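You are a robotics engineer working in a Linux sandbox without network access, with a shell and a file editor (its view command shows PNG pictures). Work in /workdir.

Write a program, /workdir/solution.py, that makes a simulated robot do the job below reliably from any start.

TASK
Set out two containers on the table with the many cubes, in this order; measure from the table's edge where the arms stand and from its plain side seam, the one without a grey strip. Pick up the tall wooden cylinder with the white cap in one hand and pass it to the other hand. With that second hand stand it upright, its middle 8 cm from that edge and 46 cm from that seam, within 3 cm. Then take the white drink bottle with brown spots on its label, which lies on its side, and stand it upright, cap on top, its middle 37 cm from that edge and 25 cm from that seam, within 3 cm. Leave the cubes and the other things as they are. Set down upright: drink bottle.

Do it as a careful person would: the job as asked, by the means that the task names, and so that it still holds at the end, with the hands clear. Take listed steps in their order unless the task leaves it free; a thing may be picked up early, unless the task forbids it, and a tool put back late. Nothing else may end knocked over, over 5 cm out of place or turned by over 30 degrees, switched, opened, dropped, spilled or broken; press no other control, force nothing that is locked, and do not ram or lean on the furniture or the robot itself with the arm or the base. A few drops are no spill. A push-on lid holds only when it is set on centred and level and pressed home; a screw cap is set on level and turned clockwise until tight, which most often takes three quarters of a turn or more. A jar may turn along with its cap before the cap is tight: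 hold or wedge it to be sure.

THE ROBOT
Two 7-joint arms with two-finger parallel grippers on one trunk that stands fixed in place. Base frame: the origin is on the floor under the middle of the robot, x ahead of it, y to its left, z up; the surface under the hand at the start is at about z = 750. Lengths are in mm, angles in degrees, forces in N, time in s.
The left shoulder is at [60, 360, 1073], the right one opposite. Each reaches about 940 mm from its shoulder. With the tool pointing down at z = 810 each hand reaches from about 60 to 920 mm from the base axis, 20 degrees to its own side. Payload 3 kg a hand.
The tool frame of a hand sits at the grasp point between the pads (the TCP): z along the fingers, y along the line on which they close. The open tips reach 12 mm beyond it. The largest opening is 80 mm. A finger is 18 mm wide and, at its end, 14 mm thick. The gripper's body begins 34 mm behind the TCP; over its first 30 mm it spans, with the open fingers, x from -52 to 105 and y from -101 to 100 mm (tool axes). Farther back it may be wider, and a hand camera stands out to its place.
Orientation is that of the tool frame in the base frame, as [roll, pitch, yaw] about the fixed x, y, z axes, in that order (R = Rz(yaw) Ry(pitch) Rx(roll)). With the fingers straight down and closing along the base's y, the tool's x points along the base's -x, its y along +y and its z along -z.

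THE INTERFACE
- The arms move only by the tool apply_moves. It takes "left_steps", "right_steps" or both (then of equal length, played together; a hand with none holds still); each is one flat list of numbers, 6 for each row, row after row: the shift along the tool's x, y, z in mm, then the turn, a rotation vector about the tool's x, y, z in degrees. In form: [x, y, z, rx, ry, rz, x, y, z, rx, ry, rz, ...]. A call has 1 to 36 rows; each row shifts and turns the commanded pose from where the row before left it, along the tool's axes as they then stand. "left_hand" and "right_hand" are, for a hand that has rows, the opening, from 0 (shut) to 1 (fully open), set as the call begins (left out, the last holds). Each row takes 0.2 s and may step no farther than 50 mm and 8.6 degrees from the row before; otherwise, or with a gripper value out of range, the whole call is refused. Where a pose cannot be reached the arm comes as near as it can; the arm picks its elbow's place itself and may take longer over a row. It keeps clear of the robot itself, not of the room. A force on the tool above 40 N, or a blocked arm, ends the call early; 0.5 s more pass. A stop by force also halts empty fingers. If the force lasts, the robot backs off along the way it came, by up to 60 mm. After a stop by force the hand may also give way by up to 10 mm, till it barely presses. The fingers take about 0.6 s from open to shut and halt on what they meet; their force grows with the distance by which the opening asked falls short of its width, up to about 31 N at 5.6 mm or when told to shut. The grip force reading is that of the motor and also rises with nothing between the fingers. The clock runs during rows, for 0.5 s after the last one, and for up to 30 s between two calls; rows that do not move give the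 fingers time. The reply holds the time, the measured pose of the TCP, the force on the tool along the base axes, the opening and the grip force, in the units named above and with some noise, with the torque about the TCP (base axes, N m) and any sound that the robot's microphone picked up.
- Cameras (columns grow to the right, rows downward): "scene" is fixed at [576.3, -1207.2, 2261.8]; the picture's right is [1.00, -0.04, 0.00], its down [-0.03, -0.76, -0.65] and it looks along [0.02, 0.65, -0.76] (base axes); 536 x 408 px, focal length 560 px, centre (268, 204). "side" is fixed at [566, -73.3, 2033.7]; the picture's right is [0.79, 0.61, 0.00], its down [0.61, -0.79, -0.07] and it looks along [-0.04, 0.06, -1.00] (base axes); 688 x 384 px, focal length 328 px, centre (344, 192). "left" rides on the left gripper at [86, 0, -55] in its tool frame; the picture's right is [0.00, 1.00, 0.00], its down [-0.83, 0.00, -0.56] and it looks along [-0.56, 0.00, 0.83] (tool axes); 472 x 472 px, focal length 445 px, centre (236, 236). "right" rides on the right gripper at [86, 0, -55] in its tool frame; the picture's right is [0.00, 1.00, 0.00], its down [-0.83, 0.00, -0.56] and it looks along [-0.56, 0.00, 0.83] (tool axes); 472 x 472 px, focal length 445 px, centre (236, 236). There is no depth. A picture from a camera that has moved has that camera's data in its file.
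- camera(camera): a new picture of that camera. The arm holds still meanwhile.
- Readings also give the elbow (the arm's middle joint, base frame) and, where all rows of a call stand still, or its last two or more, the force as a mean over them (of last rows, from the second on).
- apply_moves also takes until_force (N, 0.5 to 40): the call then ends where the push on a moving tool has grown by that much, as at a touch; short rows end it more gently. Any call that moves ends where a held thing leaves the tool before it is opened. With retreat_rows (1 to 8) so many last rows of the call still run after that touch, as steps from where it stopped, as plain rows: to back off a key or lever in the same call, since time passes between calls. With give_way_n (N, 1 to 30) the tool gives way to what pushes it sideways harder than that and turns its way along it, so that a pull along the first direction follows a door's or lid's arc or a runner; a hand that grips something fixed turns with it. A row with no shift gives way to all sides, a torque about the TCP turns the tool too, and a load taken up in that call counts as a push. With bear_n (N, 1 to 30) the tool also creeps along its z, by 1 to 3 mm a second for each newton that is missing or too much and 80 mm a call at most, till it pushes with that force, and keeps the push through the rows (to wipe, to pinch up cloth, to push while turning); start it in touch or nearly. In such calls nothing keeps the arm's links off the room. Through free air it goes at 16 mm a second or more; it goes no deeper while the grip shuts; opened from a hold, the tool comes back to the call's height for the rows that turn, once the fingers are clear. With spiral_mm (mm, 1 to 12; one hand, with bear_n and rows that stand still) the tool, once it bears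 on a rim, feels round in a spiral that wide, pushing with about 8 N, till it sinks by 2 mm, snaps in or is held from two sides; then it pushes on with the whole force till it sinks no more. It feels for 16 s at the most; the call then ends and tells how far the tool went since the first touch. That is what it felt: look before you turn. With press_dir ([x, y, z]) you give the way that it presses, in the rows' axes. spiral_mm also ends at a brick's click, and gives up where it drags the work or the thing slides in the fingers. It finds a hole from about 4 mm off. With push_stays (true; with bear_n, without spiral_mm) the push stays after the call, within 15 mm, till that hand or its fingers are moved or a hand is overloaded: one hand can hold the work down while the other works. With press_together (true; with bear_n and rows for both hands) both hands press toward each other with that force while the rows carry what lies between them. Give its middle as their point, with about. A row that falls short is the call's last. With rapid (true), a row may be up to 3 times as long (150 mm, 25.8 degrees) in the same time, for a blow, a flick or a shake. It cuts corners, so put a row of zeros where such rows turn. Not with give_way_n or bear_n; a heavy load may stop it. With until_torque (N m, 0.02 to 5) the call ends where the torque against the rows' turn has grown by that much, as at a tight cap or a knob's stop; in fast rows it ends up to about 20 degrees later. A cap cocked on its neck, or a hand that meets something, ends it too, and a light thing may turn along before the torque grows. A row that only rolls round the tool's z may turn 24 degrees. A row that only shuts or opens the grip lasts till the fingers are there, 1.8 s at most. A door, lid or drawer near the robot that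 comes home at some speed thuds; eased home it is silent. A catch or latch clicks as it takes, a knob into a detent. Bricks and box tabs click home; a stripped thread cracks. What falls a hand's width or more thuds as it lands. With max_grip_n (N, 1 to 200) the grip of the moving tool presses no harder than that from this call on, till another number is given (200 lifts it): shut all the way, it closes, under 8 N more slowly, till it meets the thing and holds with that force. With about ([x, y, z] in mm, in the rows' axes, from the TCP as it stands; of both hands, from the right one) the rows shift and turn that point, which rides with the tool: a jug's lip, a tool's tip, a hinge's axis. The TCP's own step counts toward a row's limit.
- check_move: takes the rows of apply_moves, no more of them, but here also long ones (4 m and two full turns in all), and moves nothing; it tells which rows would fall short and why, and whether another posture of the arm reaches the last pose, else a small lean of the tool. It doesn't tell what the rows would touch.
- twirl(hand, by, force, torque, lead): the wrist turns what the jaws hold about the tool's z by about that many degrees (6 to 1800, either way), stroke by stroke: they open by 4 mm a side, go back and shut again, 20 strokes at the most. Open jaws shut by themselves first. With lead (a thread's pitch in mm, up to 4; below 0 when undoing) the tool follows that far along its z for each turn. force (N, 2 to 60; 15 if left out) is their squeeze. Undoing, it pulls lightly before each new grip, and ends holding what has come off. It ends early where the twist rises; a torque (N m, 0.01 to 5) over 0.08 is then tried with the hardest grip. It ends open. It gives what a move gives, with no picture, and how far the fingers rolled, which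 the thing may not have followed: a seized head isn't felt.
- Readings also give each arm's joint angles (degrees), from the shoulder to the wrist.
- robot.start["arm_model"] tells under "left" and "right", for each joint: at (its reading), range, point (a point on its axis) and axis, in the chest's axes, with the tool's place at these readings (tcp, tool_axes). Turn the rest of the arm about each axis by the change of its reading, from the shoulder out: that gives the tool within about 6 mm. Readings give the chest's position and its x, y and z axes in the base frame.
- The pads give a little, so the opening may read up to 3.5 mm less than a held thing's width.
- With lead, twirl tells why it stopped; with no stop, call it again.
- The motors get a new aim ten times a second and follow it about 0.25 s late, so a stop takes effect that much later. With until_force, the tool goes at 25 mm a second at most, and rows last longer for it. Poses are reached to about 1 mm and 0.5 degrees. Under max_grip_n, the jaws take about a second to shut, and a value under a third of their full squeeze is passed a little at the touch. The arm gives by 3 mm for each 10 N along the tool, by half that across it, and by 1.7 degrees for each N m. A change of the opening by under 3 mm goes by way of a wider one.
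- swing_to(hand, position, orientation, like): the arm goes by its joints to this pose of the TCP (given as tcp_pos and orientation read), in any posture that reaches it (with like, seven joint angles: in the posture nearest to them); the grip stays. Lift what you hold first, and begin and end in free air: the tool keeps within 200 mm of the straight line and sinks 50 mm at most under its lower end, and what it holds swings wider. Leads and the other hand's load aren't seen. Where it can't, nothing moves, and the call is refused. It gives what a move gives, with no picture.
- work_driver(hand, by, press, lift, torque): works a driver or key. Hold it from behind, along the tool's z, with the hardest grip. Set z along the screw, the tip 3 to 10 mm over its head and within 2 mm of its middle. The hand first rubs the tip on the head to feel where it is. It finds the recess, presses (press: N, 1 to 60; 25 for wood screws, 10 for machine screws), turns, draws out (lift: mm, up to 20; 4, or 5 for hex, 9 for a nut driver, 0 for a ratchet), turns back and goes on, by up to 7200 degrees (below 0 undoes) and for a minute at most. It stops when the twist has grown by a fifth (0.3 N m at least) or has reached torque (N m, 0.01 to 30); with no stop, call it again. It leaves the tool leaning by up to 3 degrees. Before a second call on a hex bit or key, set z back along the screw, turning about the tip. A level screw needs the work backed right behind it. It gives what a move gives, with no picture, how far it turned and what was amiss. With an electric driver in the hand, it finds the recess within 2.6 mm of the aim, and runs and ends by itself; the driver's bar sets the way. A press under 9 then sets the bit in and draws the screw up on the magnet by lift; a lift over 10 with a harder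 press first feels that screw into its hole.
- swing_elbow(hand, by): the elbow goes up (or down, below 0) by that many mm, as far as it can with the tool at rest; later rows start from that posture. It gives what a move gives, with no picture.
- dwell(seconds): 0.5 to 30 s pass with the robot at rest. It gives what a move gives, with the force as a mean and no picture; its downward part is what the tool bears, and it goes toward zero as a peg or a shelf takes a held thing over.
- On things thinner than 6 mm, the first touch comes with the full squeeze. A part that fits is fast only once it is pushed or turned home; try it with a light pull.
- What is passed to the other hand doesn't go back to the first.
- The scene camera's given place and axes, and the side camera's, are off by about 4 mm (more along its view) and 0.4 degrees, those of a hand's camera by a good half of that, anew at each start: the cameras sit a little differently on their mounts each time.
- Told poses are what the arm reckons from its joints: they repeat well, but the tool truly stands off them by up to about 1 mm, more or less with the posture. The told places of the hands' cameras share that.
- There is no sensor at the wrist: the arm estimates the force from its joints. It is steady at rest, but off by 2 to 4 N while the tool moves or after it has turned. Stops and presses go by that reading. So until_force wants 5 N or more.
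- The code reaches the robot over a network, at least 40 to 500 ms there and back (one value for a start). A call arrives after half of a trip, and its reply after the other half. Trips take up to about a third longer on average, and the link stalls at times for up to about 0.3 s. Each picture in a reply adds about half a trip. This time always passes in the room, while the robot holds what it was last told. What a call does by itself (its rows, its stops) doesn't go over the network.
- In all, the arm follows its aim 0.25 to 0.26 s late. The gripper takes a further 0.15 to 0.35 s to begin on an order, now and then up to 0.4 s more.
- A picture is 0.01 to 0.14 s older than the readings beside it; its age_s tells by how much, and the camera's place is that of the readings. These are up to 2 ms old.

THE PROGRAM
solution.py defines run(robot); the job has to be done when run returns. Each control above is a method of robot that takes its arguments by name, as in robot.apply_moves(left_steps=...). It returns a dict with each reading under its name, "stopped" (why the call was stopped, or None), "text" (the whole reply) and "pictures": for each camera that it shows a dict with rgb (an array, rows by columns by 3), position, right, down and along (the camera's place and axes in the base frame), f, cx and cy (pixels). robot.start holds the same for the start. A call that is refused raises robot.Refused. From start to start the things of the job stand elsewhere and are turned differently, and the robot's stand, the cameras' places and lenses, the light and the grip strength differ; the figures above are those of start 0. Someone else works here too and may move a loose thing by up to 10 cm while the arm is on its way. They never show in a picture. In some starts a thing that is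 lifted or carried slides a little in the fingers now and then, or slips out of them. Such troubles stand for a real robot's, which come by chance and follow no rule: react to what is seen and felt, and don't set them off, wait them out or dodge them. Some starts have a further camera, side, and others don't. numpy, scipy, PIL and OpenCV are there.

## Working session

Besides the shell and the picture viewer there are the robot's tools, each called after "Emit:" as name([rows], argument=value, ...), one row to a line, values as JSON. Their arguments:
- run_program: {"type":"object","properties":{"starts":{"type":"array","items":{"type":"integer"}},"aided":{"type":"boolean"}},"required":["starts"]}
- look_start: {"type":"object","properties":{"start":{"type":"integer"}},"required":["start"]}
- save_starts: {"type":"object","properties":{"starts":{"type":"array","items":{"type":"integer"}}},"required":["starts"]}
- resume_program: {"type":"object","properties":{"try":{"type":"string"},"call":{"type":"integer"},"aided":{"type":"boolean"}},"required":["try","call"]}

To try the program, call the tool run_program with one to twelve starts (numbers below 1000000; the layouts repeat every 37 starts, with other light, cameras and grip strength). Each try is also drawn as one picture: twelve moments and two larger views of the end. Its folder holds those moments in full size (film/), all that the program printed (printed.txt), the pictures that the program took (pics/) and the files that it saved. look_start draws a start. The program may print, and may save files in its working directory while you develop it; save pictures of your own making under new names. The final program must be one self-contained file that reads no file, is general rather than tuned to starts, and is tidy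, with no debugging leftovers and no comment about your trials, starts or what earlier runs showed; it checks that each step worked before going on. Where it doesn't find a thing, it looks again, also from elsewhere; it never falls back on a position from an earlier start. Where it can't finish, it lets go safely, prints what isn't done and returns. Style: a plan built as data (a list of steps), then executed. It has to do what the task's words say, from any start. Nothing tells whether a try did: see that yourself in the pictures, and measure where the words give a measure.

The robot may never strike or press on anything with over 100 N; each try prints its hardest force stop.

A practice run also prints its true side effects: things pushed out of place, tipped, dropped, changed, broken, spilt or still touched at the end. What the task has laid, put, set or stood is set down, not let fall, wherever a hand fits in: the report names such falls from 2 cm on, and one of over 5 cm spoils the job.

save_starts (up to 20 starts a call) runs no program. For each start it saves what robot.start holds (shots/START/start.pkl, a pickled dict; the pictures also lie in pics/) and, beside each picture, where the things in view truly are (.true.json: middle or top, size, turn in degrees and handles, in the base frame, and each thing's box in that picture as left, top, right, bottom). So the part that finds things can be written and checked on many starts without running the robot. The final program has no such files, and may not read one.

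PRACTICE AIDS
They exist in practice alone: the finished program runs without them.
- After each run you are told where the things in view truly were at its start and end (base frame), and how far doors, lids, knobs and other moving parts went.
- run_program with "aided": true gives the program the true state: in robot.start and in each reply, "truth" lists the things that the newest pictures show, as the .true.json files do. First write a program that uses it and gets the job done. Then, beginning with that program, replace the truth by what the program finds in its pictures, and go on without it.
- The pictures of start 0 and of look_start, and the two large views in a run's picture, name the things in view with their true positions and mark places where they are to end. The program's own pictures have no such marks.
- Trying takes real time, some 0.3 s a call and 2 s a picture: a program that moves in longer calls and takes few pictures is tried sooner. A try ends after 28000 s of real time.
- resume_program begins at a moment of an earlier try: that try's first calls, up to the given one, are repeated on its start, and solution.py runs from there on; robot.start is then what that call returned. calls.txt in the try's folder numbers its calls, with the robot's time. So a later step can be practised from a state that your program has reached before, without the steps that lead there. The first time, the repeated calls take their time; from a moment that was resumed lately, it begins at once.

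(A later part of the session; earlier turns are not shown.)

Emit:
run_program(starts=[206,207,208,209,210,213,216,218,222,224,225,226])

```text
start 206: the program ran to its end; ended at 176 s after 96 calls; force stops 0; side effects: none; picture: runs/017_start206/film.png
truly, at the start (base frame, mm): wooden cylinder middle [603.0, 53.0, 868.0], turned -73.0 degrees; middle table top [680.0, 150.0, 750.0], turned 90.0 degrees; hazelnut drink bottle middle [414.0, -7.0, 779.0], turned -129.0 degrees; white cylinder cap middle [603.0, 53.0, 977.0], turned -73.0 degrees; cube middle [560.0, 369.0, 787.0], turned 113.0 degrees; cube middle [553.0, -170.0, 762.0], turned 108.0 degrees; glue bottle middle [570.0, 261.0, 774.0], turned -88.0 degrees; cube middle [527.0, 362.0, 762.0], turned 105.0 degrees; yellow spindle middle [557.0, 480.0, 811.0], turned 90.0 degrees; cube middle [561.0, 369.0, 762.0], turned 104.0 degrees; cube middle [612.0, -237.0, 762.0], turned 139.0 degrees; rolling pin handle middle [426.0, 317.0, 770.0], turned to 0.0 degrees (shut 0.0, open 360.0); toy rolling pin middle [426.0, 317.0, 770.0], turned -21.0 degrees; cube middle [604.0, 376.0, 762.0], turned 87.0 degrees; bottle cap middle [473.0, -56.0, 778.0], turned -129.0 degrees; nozzle cap middle [667.0, 264.0, 773.0], turned -88.0 degrees
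truly, at the end (base frame, mm): wooden cylinder middle [321.0, 208.0, 868.0], turned -84.0 degrees; middle table top [680.0, 150.0, 750.0], turned 90.0 degrees; hazelnut drink bottle middle [610.0, -1.0, 831.0], turned -74.0 degrees; white cylinder cap middle [321.0, 208.0, 977.0], turned -84.0 degrees; yellow spindle middle [557.0, 480.0, 811.0], turned 90.0 degrees
truly, parts that move: rolling pin handle turns from 0 (shut) to 360 (open) degrees: 0 at the start, 0 to 0 on the way, 0 at the end
Done: both containers stand at their places.

start 207: the program ran to its end; ended at 172 s after 101 calls; force stops 0; side effects: none; picture: runs/017_start207/film.png
truly, at the start (base frame, mm): wooden cylinder middle [872.0, -49.0, 868.0], turned -19.0 degrees; middle table top [680.0, 100.0, 750.0], turned 90.0 degrees; hazelnut drink bottle middle [414.0, -57.0, 779.0], turned -129.0 degrees; glue bottle middle [570.0, 211.0, 774.0], turned -88.0 degrees; cube middle [590.0, 103.0, 787.0], turned 148.0 degrees; cube middle [560.0, 319.0, 787.0], turned 113.0 degrees; cube middle [553.0, 121.0, 762.0], turned 132.0 degrees; nozzle cap middle [667.0, 214.0, 773.0], turned -88.0 degrees; cube middle [591.0, 101.0, 762.0], turned 103.0 degrees; cube middle [527.0, 312.0, 762.0], turned 105.0 degrees; cube middle [561.0, 319.0, 762.0], turned 104.0 degrees; toy rolling pin middle [427.0, 267.0, 770.0], turned -21.0 degrees; rolling pin handle middle [427.0, 267.0, 770.0], turned to 0.0 degrees (shut 0.0, open 360.0); cube middle [604.0, 326.0, 762.0], turned 87.0 degrees; cube middle [685.0, 304.0, 762.0], turned 105.0 degrees; cube middle [422.0, 93.0, 762.0], turned 147.0 degrees
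truly, at the end (base frame, mm): wooden cylinder middle [325.0, 152.0, 868.0], turned 1.0 degrees; middle table top [680.0, 100.0, 750.0], turned 90.0 degrees; hazelnut drink bottle middle [615.0, -52.0, 831.0], turned -85.0 degrees; white cylinder cap middle [325.0, 152.0, 977.0], turned 1.0 degrees; yellow spindle middle [557.0, 430.0, 811.0], turned 90.0 degrees
truly, parts that move: rolling pin handle turns from 0 (shut) to 360 (open) degrees: 0 at the start, 0 to 0 on the way, 0 at the end
Done: both containers stand at their places.

start 208: the program ran to its end; ended at 177 s after 99 calls; force stops 0; side effects: none; picture: runs/017_start208/film.png
truly, at the start (base frame, mm): wooden cylinder middle [636.0, -178.0, 868.0], turned 85.0 degrees; middle table top [680.0, 50.0, 750.0], turned 90.0 degrees; hazelnut drink bottle middle [414.0, -107.0, 779.0], turned -129.0 degrees; white cylinder cap middle [636.0, -178.0, 977.0], turned 85.0 degrees; cube middle [590.0, 53.0, 787.0], turned 148.0 degrees; bottle cap middle [473.0, -156.0, 778.0], turned -129.0 degrees; glue bottle middle [570.0, 161.0, 774.0], turned -88.0 degrees; cube middle [553.0, -270.0, 762.0], turned 108.0 degrees; cube middle [444.0, -220.0, 762.0], turned 141.0 degrees; cube middle [553.0, 71.0, 762.0], turned 132.0 degrees; cube middle [517.0, -144.0, 762.0], turned 96.0 degrees; cube middle [591.0, 51.0, 762.0], turned 103.0 degrees; cube middle [560.0, 269.0, 787.0], turned 113.0 degrees; cube middle [422.0, 43.0, 762.0], turned 147.0 degrees; nozzle cap middle [667.0, 164.0, 773.0], turned -88.0 degrees; toy rolling pin middle [427.0, 217.0, 770.0], turned -21.0 degrees
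truly, at the end (base frame, mm): wooden cylinder middle [324.0, 108.0, 868.0], turned 85.0 degrees; hazelnut drink bottle middle [612.0, -103.0, 831.0], turned -85.0 degrees; white cylinder cap middle [324.0, 108.0, 977.0], turned 85.0 degrees; yellow spindle middle [557.0, 380.0, 811.0], turned 90.0 degrees
truly, parts that move: rolling pin handle turns from 0 (shut) to 360 (open) degrees: 0 at the start, 0 to 0 on the way, 0 at the end
Done: both containers stand at their places.

start 209: the program ran to its end; ended at 209 s after 101 calls; force stops 0; side effects: none; picture: runs/017_start209/film.png
truly, at the start (base frame, mm): wooden cylinder middle [871.0, -147.0, 868.0], turned -51.0 degrees; middle table top [680.0, 50.0, 750.0], turned 90.0 degrees; hazelnut drink bottle middle [414.0, -107.0, 779.0], turned -129.0 degrees; bottle cap middle [800.0, 321.0, 907.0], turned 65.0 degrees; mango drink bottle middle [800.0, 321.0, 831.0], turned 65.0 degrees; cube middle [560.0, 268.0, 787.0], turned 113.0 degrees; nozzle cap middle [667.0, 164.0, 773.0], turned -88.0 degrees; cube middle [685.0, 254.0, 762.0], turned 104.0 degrees; yellow spindle middle [557.0, 380.0, 811.0], turned 90.0 degrees; cube middle [553.0, -270.0, 762.0], turned 108.0 degrees; glue bottle middle [570.0, 161.0, 774.0], turned -88.0 degrees; cube middle [604.0, 276.0, 762.0], turned 87.0 degrees; cube middle [612.0, -337.0, 762.0], turned 139.0 degrees; cube middle [561.0, 268.0, 762.0], turned 104.0 degrees; cube middle [776.0, 222.0, 762.0], turned 125.0 degrees; cube middle [376.0, -325.0, 762.0], turned 123.0 degrees
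truly, at the end (base frame, mm): wooden cylinder middle [323.0, 118.0, 868.0], turned -33.0 degrees; middle table top [680.0, 50.0, 750.0], turned 90.0 degrees; hazelnut drink bottle middle [611.0, -96.0, 831.0], turned -85.0 degrees; white cylinder cap middle [323.0, 118.0, 977.0], turned -33.0 degrees; yellow spindle middle [557.0, 380.0, 811.0], turned 90.0 degrees
truly, parts that move: rolling pin handle turns from 0 (shut) to 360 (open) degrees: 0 at the start, 0 to 0 on the way, 0 at the end
Done: both containers stand at their places.

start 210: the program ran to its end; ended at 217 s after 103 calls; force stops 0; side effects: none; picture: runs/017_start210/film.png
truly, at the start (base frame, mm): wooden cylinder middle [681.0, -61.0, 868.0], turned -15.0 degrees; middle table top [680.0, 100.0, 750.0], turned 90.0 degrees; hazelnut drink bottle middle [414.0, -57.0, 779.0], turned -129.0 degrees; white cylinder cap middle [681.0, -61.0, 977.0], turned -15.0 degrees; bottle cap middle [800.0, 371.0, 907.0], turned 65.0 degrees; bottle cap middle [473.0, -106.0, 778.0], turned -129.0 degrees; cube middle [444.0, -170.0, 762.0], turned 141.0 degrees; nozzle cap middle [667.0, 214.0, 773.0], turned -88.0 degrees; cube middle [553.0, -220.0, 762.0], turned 108.0 degrees; glue bottle middle [570.0, 211.0, 774.0], turned -88.0 degrees; cube middle [590.0, 103.0, 787.0], turned 148.0 degrees; cube middle [560.0, 319.0, 787.0], turned 113.0 degrees; cube middle [517.0, -94.0, 762.0], turned 96.0 degrees; cube middle [376.0, -275.0, 762.0], turned 123.0 degrees; cube middle [685.0, 304.0, 762.0], turned 105.0 degrees; cleaner bottle middle [744.0, 128.0, 773.0], turned -63.0 degrees
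truly, at the end (base frame, mm): wooden cylinder middle [330.0, 159.0, 868.0], turned -8.0 degrees; middle table top [680.0, 100.0, 750.0], turned 90.0 degrees; hazelnut drink bottle middle [617.0, -54.0, 831.0], turned -85.0 degrees; white cylinder cap middle [330.0, 159.0, 977.0], turned -8.0 degrees; yellow spindle middle [557.0, 430.0, 811.0], turned 90.0 degrees
truly, parts that move: rolling pin handle turns from 0 (shut) to 360 (open) degrees: 0 at the start, 0 to 0 on the way, 0 at the end
Done: both containers stand at their places.

start 213: the program ran to its end; ended at 176 s after 100 calls; force stops 0; side effects: none; picture: runs/017_start213/film.png
truly, at the start (base frame, mm): wooden cylinder middle [915.0, -82.0, 868.0], turned -176.0 degrees; middle table top [680.0, 50.0, 750.0], turned 90.0 degrees; hazelnut drink bottle middle [414.0, -107.0, 779.0], turned -129.0 degrees; cube middle [553.0, -270.0, 762.0], turned 108.0 degrees; cube middle [612.0, -337.0, 762.0], turned 139.0 degrees; glue bottle middle [570.0, 161.0, 774.0], turned -88.0 degrees; bottle cap middle [473.0, -156.0, 778.0], turned -129.0 degrees; cube middle [560.0, 269.0, 787.0], turned 113.0 degrees; cube middle [444.0, -220.0, 762.0], turned 141.0 degrees; cube middle [590.0, 53.0, 787.0], turned 148.0 degrees; cube middle [715.0, -290.0, 762.0], turned 154.0 degrees; cube middle [517.0, -144.0, 762.0], turned 96.0 degrees; nozzle cap middle [667.0, 164.0, 773.0], turned -88.0 degrees; bottle cap middle [800.0, 321.0, 907.0], turned 65.0 degrees; cube middle [553.0, 71.0, 762.0], turned 132.0 degrees; cube middle [527.0, 262.0, 762.0], turned 105.0 degrees
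truly, at the end (base frame, mm): wooden cylinder middle [324.0, 114.0, 868.0], turned -158.0 degrees; middle table top [680.0, 50.0, 750.0], turned 90.0 degrees; hazelnut drink bottle middle [616.0, -97.0, 831.0], turned -85.0 degrees; white cylinder cap middle [324.0, 114.0, 977.0], turned -158.0 degrees; yellow spindle middle [557.0, 380.0, 811.0], turned 90.0 degrees
truly, parts that move: rolling pin handle turns from 0 (shut) to 360 (open) degrees: 0 at the start, 0 to 0 on the way, 0 at the end
Done: both containers stand at their places.

start 216: the program ran to its end; ended at 169 s after 98 calls; force stops 0; side effects: none; picture: runs/017_start216/film.png
truly, at the start (base frame, mm): wooden cylinder middle [816.0, -27.0, 868.0], turned -89.0 degrees; middle table top [680.0, 150.0, 750.0], turned 90.0 degrees; hazelnut drink bottle middle [414.0, -7.0, 779.0], turned -129.0 degrees; white cylinder cap middle [816.0, -27.0, 977.0], turned -89.0 degrees; cube middle [553.0, -170.0, 762.0], turned 108.0 degrees; bottle cap middle [473.0, -56.0, 778.0], turned -129.0 degrees; cube middle [612.0, -237.0, 762.0], turned 139.0 degrees; cube middle [517.0, -44.0, 762.0], turned 96.0 degrees; cube middle [715.0, -191.0, 762.0], turned 154.0 degrees; cube middle [444.0, -120.0, 762.0], turned 141.0 degrees; cube middle [720.0, -76.0, 762.0], turned 97.0 degrees; plain wooden block middle [788.0, -148.0, 767.0], turned 119.0 degrees; toy rolling pin middle [427.0, 317.0, 770.0], turned -21.0 degrees; rolling pin handle middle [427.0, 317.0, 770.0], turned to 0.0 degrees (shut 0.0, open 360.0); cube middle [779.0, -207.0, 762.0], turned 152.0 degrees; cube middle [560.0, 368.0, 787.0], turned 113.0 degrees
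truly, at the end (base frame, mm): wooden cylinder middle [323.0, 213.0, 868.0], turned -80.0 degrees; middle table top [680.0, 150.0, 750.0], turned 90.0 degrees; hazelnut drink bottle middle [612.0, 0.0, 831.0], turned -75.0 degrees; white cylinder cap middle [323.0, 213.0, 977.0], turned -80.0 degrees; yellow spindle middle [557.0, 480.0, 811.0], turned 90.0 degrees
truly, parts that move: rolling pin handle turns from 0 (shut) to 360 (open) degrees: 0 at the start, 0 to 0 on the way, 0 at the end
Done: both containers stand at their places.

start 218: the program ran to its end; ended at 178 s after 99 calls; force stops 0; side effects: none; picture: runs/017_start218/film.png
truly, at the start (base frame, mm): wooden cylinder middle [623.0, -33.0, 868.0], turned -54.0 degrees; middle table top [680.0, 100.0, 750.0], turned 90.0 degrees; hazelnut drink bottle middle [414.0, -57.0, 779.0], turned -129.0 degrees; white cylinder cap middle [623.0, -33.0, 977.0], turned -54.0 degrees; cube middle [560.0, 319.0, 787.0], turned 113.0 degrees; glue bottle middle [570.0, 211.0, 774.0], turned -88.0 degrees; cube middle [553.0, -220.0, 762.0], turned 108.0 degrees; cube middle [612.0, -287.0, 762.0], turned 139.0 degrees; nozzle cap middle [667.0, 214.0, 773.0], turned -88.0 degrees; cube middle [715.0, -240.0, 762.0], turned 154.0 degrees; cube middle [561.0, 319.0, 762.0], turned 104.0 degrees; cube middle [604.0, 326.0, 762.0], turned 87.0 degrees; cube middle [527.0, 312.0, 762.0], turned 105.0 degrees; cube middle [720.0, -126.0, 762.0], turned 97.0 degrees; cube middle [590.0, 103.0, 787.0], turned 148.0 degrees; bottle cap middle [800.0, 371.0, 907.0], turned 65.0 degrees
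truly, at the end (base frame, mm): wooden cylinder middle [322.0, 156.0, 868.0], turned -62.0 degrees; hazelnut drink bottle middle [614.0, -52.0, 831.0], turned -85.0 degrees; white cylinder cap middle [322.0, 156.0, 977.0], turned -62.0 degrees; yellow spindle middle [557.0, 430.0, 811.0], turned 90.0 degrees
truly, parts that move: rolling pin handle turns from 0 (shut) to 360 (open) degrees: 0 at the start, 0 to 0 on the way, 0 at the end
Done: both containers stand at their places.

start 222: the program ran to its end; ended at 189 s after 99 calls; force stops 0; side effects: none; picture: runs/017_start222/film.png
truly, at the start (base frame, mm): wooden cylinder middle [657.0, -54.0, 868.0], turned -150.0 degrees; middle table top [680.0, 100.0, 750.0], turned 90.0 degrees; hazelnut drink bottle middle [414.0, -57.0, 779.0], turned -129.0 degrees; white cylinder cap middle [657.0, -54.0, 977.0], turned -150.0 degrees; bottle cap middle [800.0, 371.0, 907.0], turned 65.0 degrees; cube middle [612.0, -287.0, 762.0], turned 139.0 degrees; cube middle [553.0, -220.0, 762.0], turned 108.0 degrees; cube middle [715.0, -241.0, 762.0], turned 154.0 degrees; cube middle [560.0, 318.0, 787.0], turned 113.0 degrees; nozzle cap middle [667.0, 214.0, 773.0], turned -88.0 degrees; cube middle [685.0, 304.0, 762.0], turned 104.0 degrees; glue bottle middle [570.0, 211.0, 774.0], turned -88.0 degrees; cube middle [604.0, 326.0, 762.0], turned 87.0 degrees; cube middle [720.0, -126.0, 762.0], turned 97.0 degrees; mango drink bottle middle [800.0, 371.0, 831.0], turned 65.0 degrees; yellow spindle middle [557.0, 430.0, 811.0], turned 90.0 degrees
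truly, at the end (base frame, mm): wooden cylinder middle [330.0, 153.0, 868.0], turned -150.0 degrees; middle table top [680.0, 100.0, 750.0], turned 90.0 degrees; hazelnut drink bottle middle [620.0, -55.0, 831.0], turned -85.0 degrees; white cylinder cap middle [330.0, 153.0, 977.0], turned -150.0 degrees; yellow spindle middle [557.0, 430.0, 811.0], turned 90.0 degrees
truly, parts that move: rolling pin handle turns from 0 (shut) to 360 (open) degrees: 0 at the start, 0 to 0 on the way, 0 at the end
Done: both containers stand at their places.

start 224: the program ran to its end; ended at 187 s after 99 calls; force stops 0; side effects: none; picture: runs/017_start224/film.png
truly, at the start (base frame, mm): wooden cylinder middle [901.0, 7.0, 868.0], turned -64.0 degrees; middle table top [680.0, 150.0, 750.0], turned 90.0 degrees; hazelnut drink bottle middle [414.0, -7.0, 779.0], turned -129.0 degrees; cube middle [553.0, -170.0, 762.0], turned 108.0 degrees; bottle cap middle [473.0, -56.0, 778.0], turned -129.0 degrees; cube middle [444.0, -120.0, 762.0], turned 141.0 degrees; cube middle [612.0, -237.0, 762.0], turned 139.0 degrees; cube middle [517.0, -44.0, 762.0], turned 96.0 degrees; cube middle [376.0, -225.0, 762.0], turned 123.0 degrees; yellow spindle middle [557.0, 480.0, 811.0], turned 90.0 degrees; cube middle [560.0, 369.0, 787.0], turned 113.0 degrees; cube middle [715.0, -190.0, 762.0], turned 154.0 degrees; bottle cap middle [800.0, 421.0, 907.0], turned 65.0 degrees; cube middle [317.0, -206.0, 762.0], turned 117.0 degrees; cube middle [561.0, 369.0, 762.0], turned 104.0 degrees; cube middle [527.0, 362.0, 762.0], turned 105.0 degrees
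truly, at the end (base frame, mm): wooden cylinder middle [325.0, 215.0, 868.0], turned -44.0 degrees; middle table top [680.0, 150.0, 750.0], turned 90.0 degrees; hazelnut drink bottle middle [613.0, 0.0, 831.0], turned -75.0 degrees; white cylinder cap middle [325.0, 215.0, 977.0], turned -44.0 degrees; yellow spindle middle [557.0, 480.0, 811.0], turned 90.0 degrees
truly, parts that move: rolling pin handle turns from 0 (shut) to 360 (open) degrees: 0 at the start, 0 to 0 on the way, 0 at the end
Done: both containers stand at their places.

start 225: the program ran to its end; ended at 168 s after 99 calls; force stops 0; side effects: none; picture: runs/017_start225/film.png
truly, at the start (base frame, mm): wooden cylinder middle [711.0, -57.0, 868.0], turned 141.0 degrees; middle table top [730.0, 100.0, 750.0], turned 90.0 degrees; hazelnut drink bottle middle [464.0, -57.0, 779.0], turned -129.0 degrees; white cylinder cap middle [711.0, -57.0, 977.0], turned 141.0 degrees; cube middle [603.0, -220.0, 762.0], turned 108.0 degrees; cube middle [662.0, -287.0, 762.0], turned 139.0 degrees; bottle cap middle [523.0, -106.0, 778.0], turned -129.0 degrees; cube middle [494.0, -170.0, 762.0], turned 141.0 degrees; cube middle [567.0, -94.0, 762.0], turned 96.0 degrees; cube middle [640.0, 103.0, 787.0], turned 148.0 degrees; glue bottle middle [620.0, 211.0, 774.0], turned -88.0 degrees; cube middle [426.0, -275.0, 762.0], turned 123.0 degrees; cube middle [603.0, 121.0, 762.0], turned 132.0 degrees; cube middle [765.0, -240.0, 762.0], turned 154.0 degrees; cube middle [610.0, 319.0, 787.0], turned 113.0 degrees; toy rolling pin middle [477.0, 267.0, 770.0], turned -21.0 degrees
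truly, at the end (base frame, mm): wooden cylinder middle [377.0, 157.0, 868.0], turned 141.0 degrees; hazelnut drink bottle middle [667.0, -50.0, 831.0], turned -85.0 degrees; white cylinder cap middle [377.0, 157.0, 977.0], turned 141.0 degrees
truly, parts that move: rolling pin handle turns from 0 (shut) to 360 (open) degrees: 0 at the start, 0 to 0 on the way, 0 at the end
Done: both containers stand at their places.

start 226: the program ran to its end; ended at 211 s after 99 calls; force stops 0; side effects: none; picture: runs/017_start226/film.png
truly, at the start (base frame, mm): wooden cylinder middle [609.0, -120.0, 868.0], turned -121.0 degrees; middle table top [680.0, 100.0, 750.0], turned 90.0 degrees; hazelnut drink bottle middle [414.0, -57.0, 779.0], turned -129.0 degrees; white cylinder cap middle [609.0, -120.0, 977.0], turned -121.0 degrees; toy rolling pin middle [427.0, 267.0, 770.0], turned -21.0 degrees; rolling pin handle middle [427.0, 267.0, 770.0], turned to 0.0 degrees (shut 0.0, open 360.0); cube middle [560.0, 318.0, 787.0], turned 113.0 degrees; glue bottle middle [570.0, 211.0, 774.0], turned -88.0 degrees; cube middle [612.0, -287.0, 762.0], turned 139.0 degrees; cube middle [553.0, -220.0, 762.0], turned 108.0 degrees; cube middle [527.0, 312.0, 762.0], turned 105.0 degrees; cube middle [561.0, 318.0, 762.0], turned 104.0 degrees; cube middle [590.0, 103.0, 787.0], turned 148.0 degrees; cube middle [553.0, 120.0, 762.0], turned 132.0 degrees; cube middle [422.0, 93.0, 762.0], turned 147.0 degrees; yellow spindle middle [557.0, 430.0, 811.0], turned 90.0 degrees
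truly, at the end (base frame, mm): wooden cylinder middle [323.0, 162.0, 868.0], turned -121.0 degrees; middle table top [680.0, 100.0, 750.0], turned 90.0 degrees; hazelnut drink bottle middle [614.0, -47.0, 831.0], turned -84.0 degrees; white cylinder cap middle [323.0, 162.0, 977.0], turned -121.0 degrees; yellow spindle middle [557.0, 430.0, 811.0], turned 90.0 degrees
truly, parts that move: rolling pin handle turns from 0 (shut) to 360 (open) degrees: 0 at the start, 0 to 0 on the way, 0 at the end
Done: both containers stand at their places.
```

```bash
cd /workdir && md5sum solution.py v/final_a.py && wc -l solution.py && python3 -m py_compile solution.py && grep -nE "open\(|pickle|truth|imwrite|\.save\(|np\.load|json" solution.py; sed -n 1,40p solution.py; tail -70 solution.py
```

```text
ec4eb6044eee630a7a40791bb521a071  solution.py
ec4eb6044eee630a7a40791bb521a071  v/final_a.py
1154 solution.py
"""Sets out the wooden cylinder, passed from hand to hand, and the drink bottle on the table.

The job is the list PLAN at the end of the file. Everything is measured with the hands' cameras.
Lengths are in mm and angles in degrees, in the robot's base frame unless said otherwise.
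"""
from collections import namedtuple
from contextlib import suppress

import cv2
import numpy as np
from scipy import ndimage
from scipy.spatial.transform import Rotation

TABLE_Z = 750.0
UP = np.array([0.0, 0.0, 1.0])
OTHER = {"left": "right", "right": "left"}
SIDE = {"left": 1.0, "right": -1.0}


class Setback(Exception):
    """A step went wrong; another attempt may mend it."""


class NoWay(Setback):
    """An arm can't get to where it is needed."""


# ------------------------------------------------------------------------------------ geometry

def unit(v):
    v = np.asarray(v, float)
    return v / (np.linalg.norm(v, axis=-1, keepdims=True) + 1e-12)


def heading(deg):
    a = np.radians(deg)
    return np.stack([np.cos(a), np.sin(a), np.zeros_like(a)], -1)


def turn(axis, deg):
    def recover(self):
        """After a setback: lets things come to rest, and takes empty hands away from them."""
        self.wait(2.0)
        holders = [thing.holder for thing in self.things]
        for hand in SIDE:
            if hand in holders:
                self.rise(hand, HOVER + 100)
                continue
            self.open_fingers(hand)
            rods = [thing.rod() for thing in self.things if thing.foot is not None]
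            if gaps(self.pose(hand)[0][None, None], 0, rods)[0] < 60:
                self.back_off(hand, 90)
                self.rise(hand, 400)

    def let_go(self):
        """Gives up: what is held goes back to the table, and the hands go clear."""
        for thing in self.things:
            with suppress(Setback):
                if thing.holder:
                    self.set_down(thing, thing.came_from)
            with suppress(Setback):
                if thing.holder:
                    pos, axes = self.pose(thing.holder)
                    if self.glide(thing.holder, on_table(pos), axes, step=4, until_force=6):
                        self.release(thing)
        with suppress(Setback):
            self.recover()
            self.clear_hands()

    def carry_out(self, step):
        """Runs a step, again after a setback, and tells whether it worked."""
        things = {thing.name: thing for thing in self.things}
        for self.attempt in range(ATTEMPTS):
            try:
                if self.attempt:
                    self.recover()
                step.action(self, *(things.get(value, value) for value in step.values))
                return True
            except Setback as trouble:
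                print(f"{step.name}: {trouble}")
        return False


Step = namedtuple("Step", "name action values", defaults=[()])

PLAN = [
    Step("measure the table's edge and seam", Job.measure_table),
    Step("find the containers", Job.survey),
    Step("work out the cylinder's place", Job.mark_place, ("cylinder", 80, 460)),
    Step("work out the bottle's place", Job.mark_place, ("bottle", 370, 250)),
    Step("choose the hands", Job.choose_hands, ("cylinder",)),
    Step("pick up the cylinder", Job.pick, ("cylinder",)),
    Step("pass the cylinder to the other hand", Job.hand_over, ("cylinder",)),
    Step("stand the cylinder at its place", Job.stand, ("cylinder",)),
    Step("pick up the bottle", Job.pick, ("bottle",)),
    Step("stand the bottle at its place", Job.stand, ("bottle",)),
    Step("make sure that the cylinder still stands there", Job.stand, ("cylinder",)),
    Step("make sure that the bottle still stands there", Job.stand, ("bottle",)),
    Step("take the hands clear", Job.clear_hands),
]


def run(robot):
    job = Job(robot)
    for number, step in enumerate(PLAN):
        if not job.carry_out(step):
            job.let_go()
            print("Not done: " + "; ".join(later.name for later in PLAN[number:]))
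            return
    print("Done: both containers stand at their places.")
```

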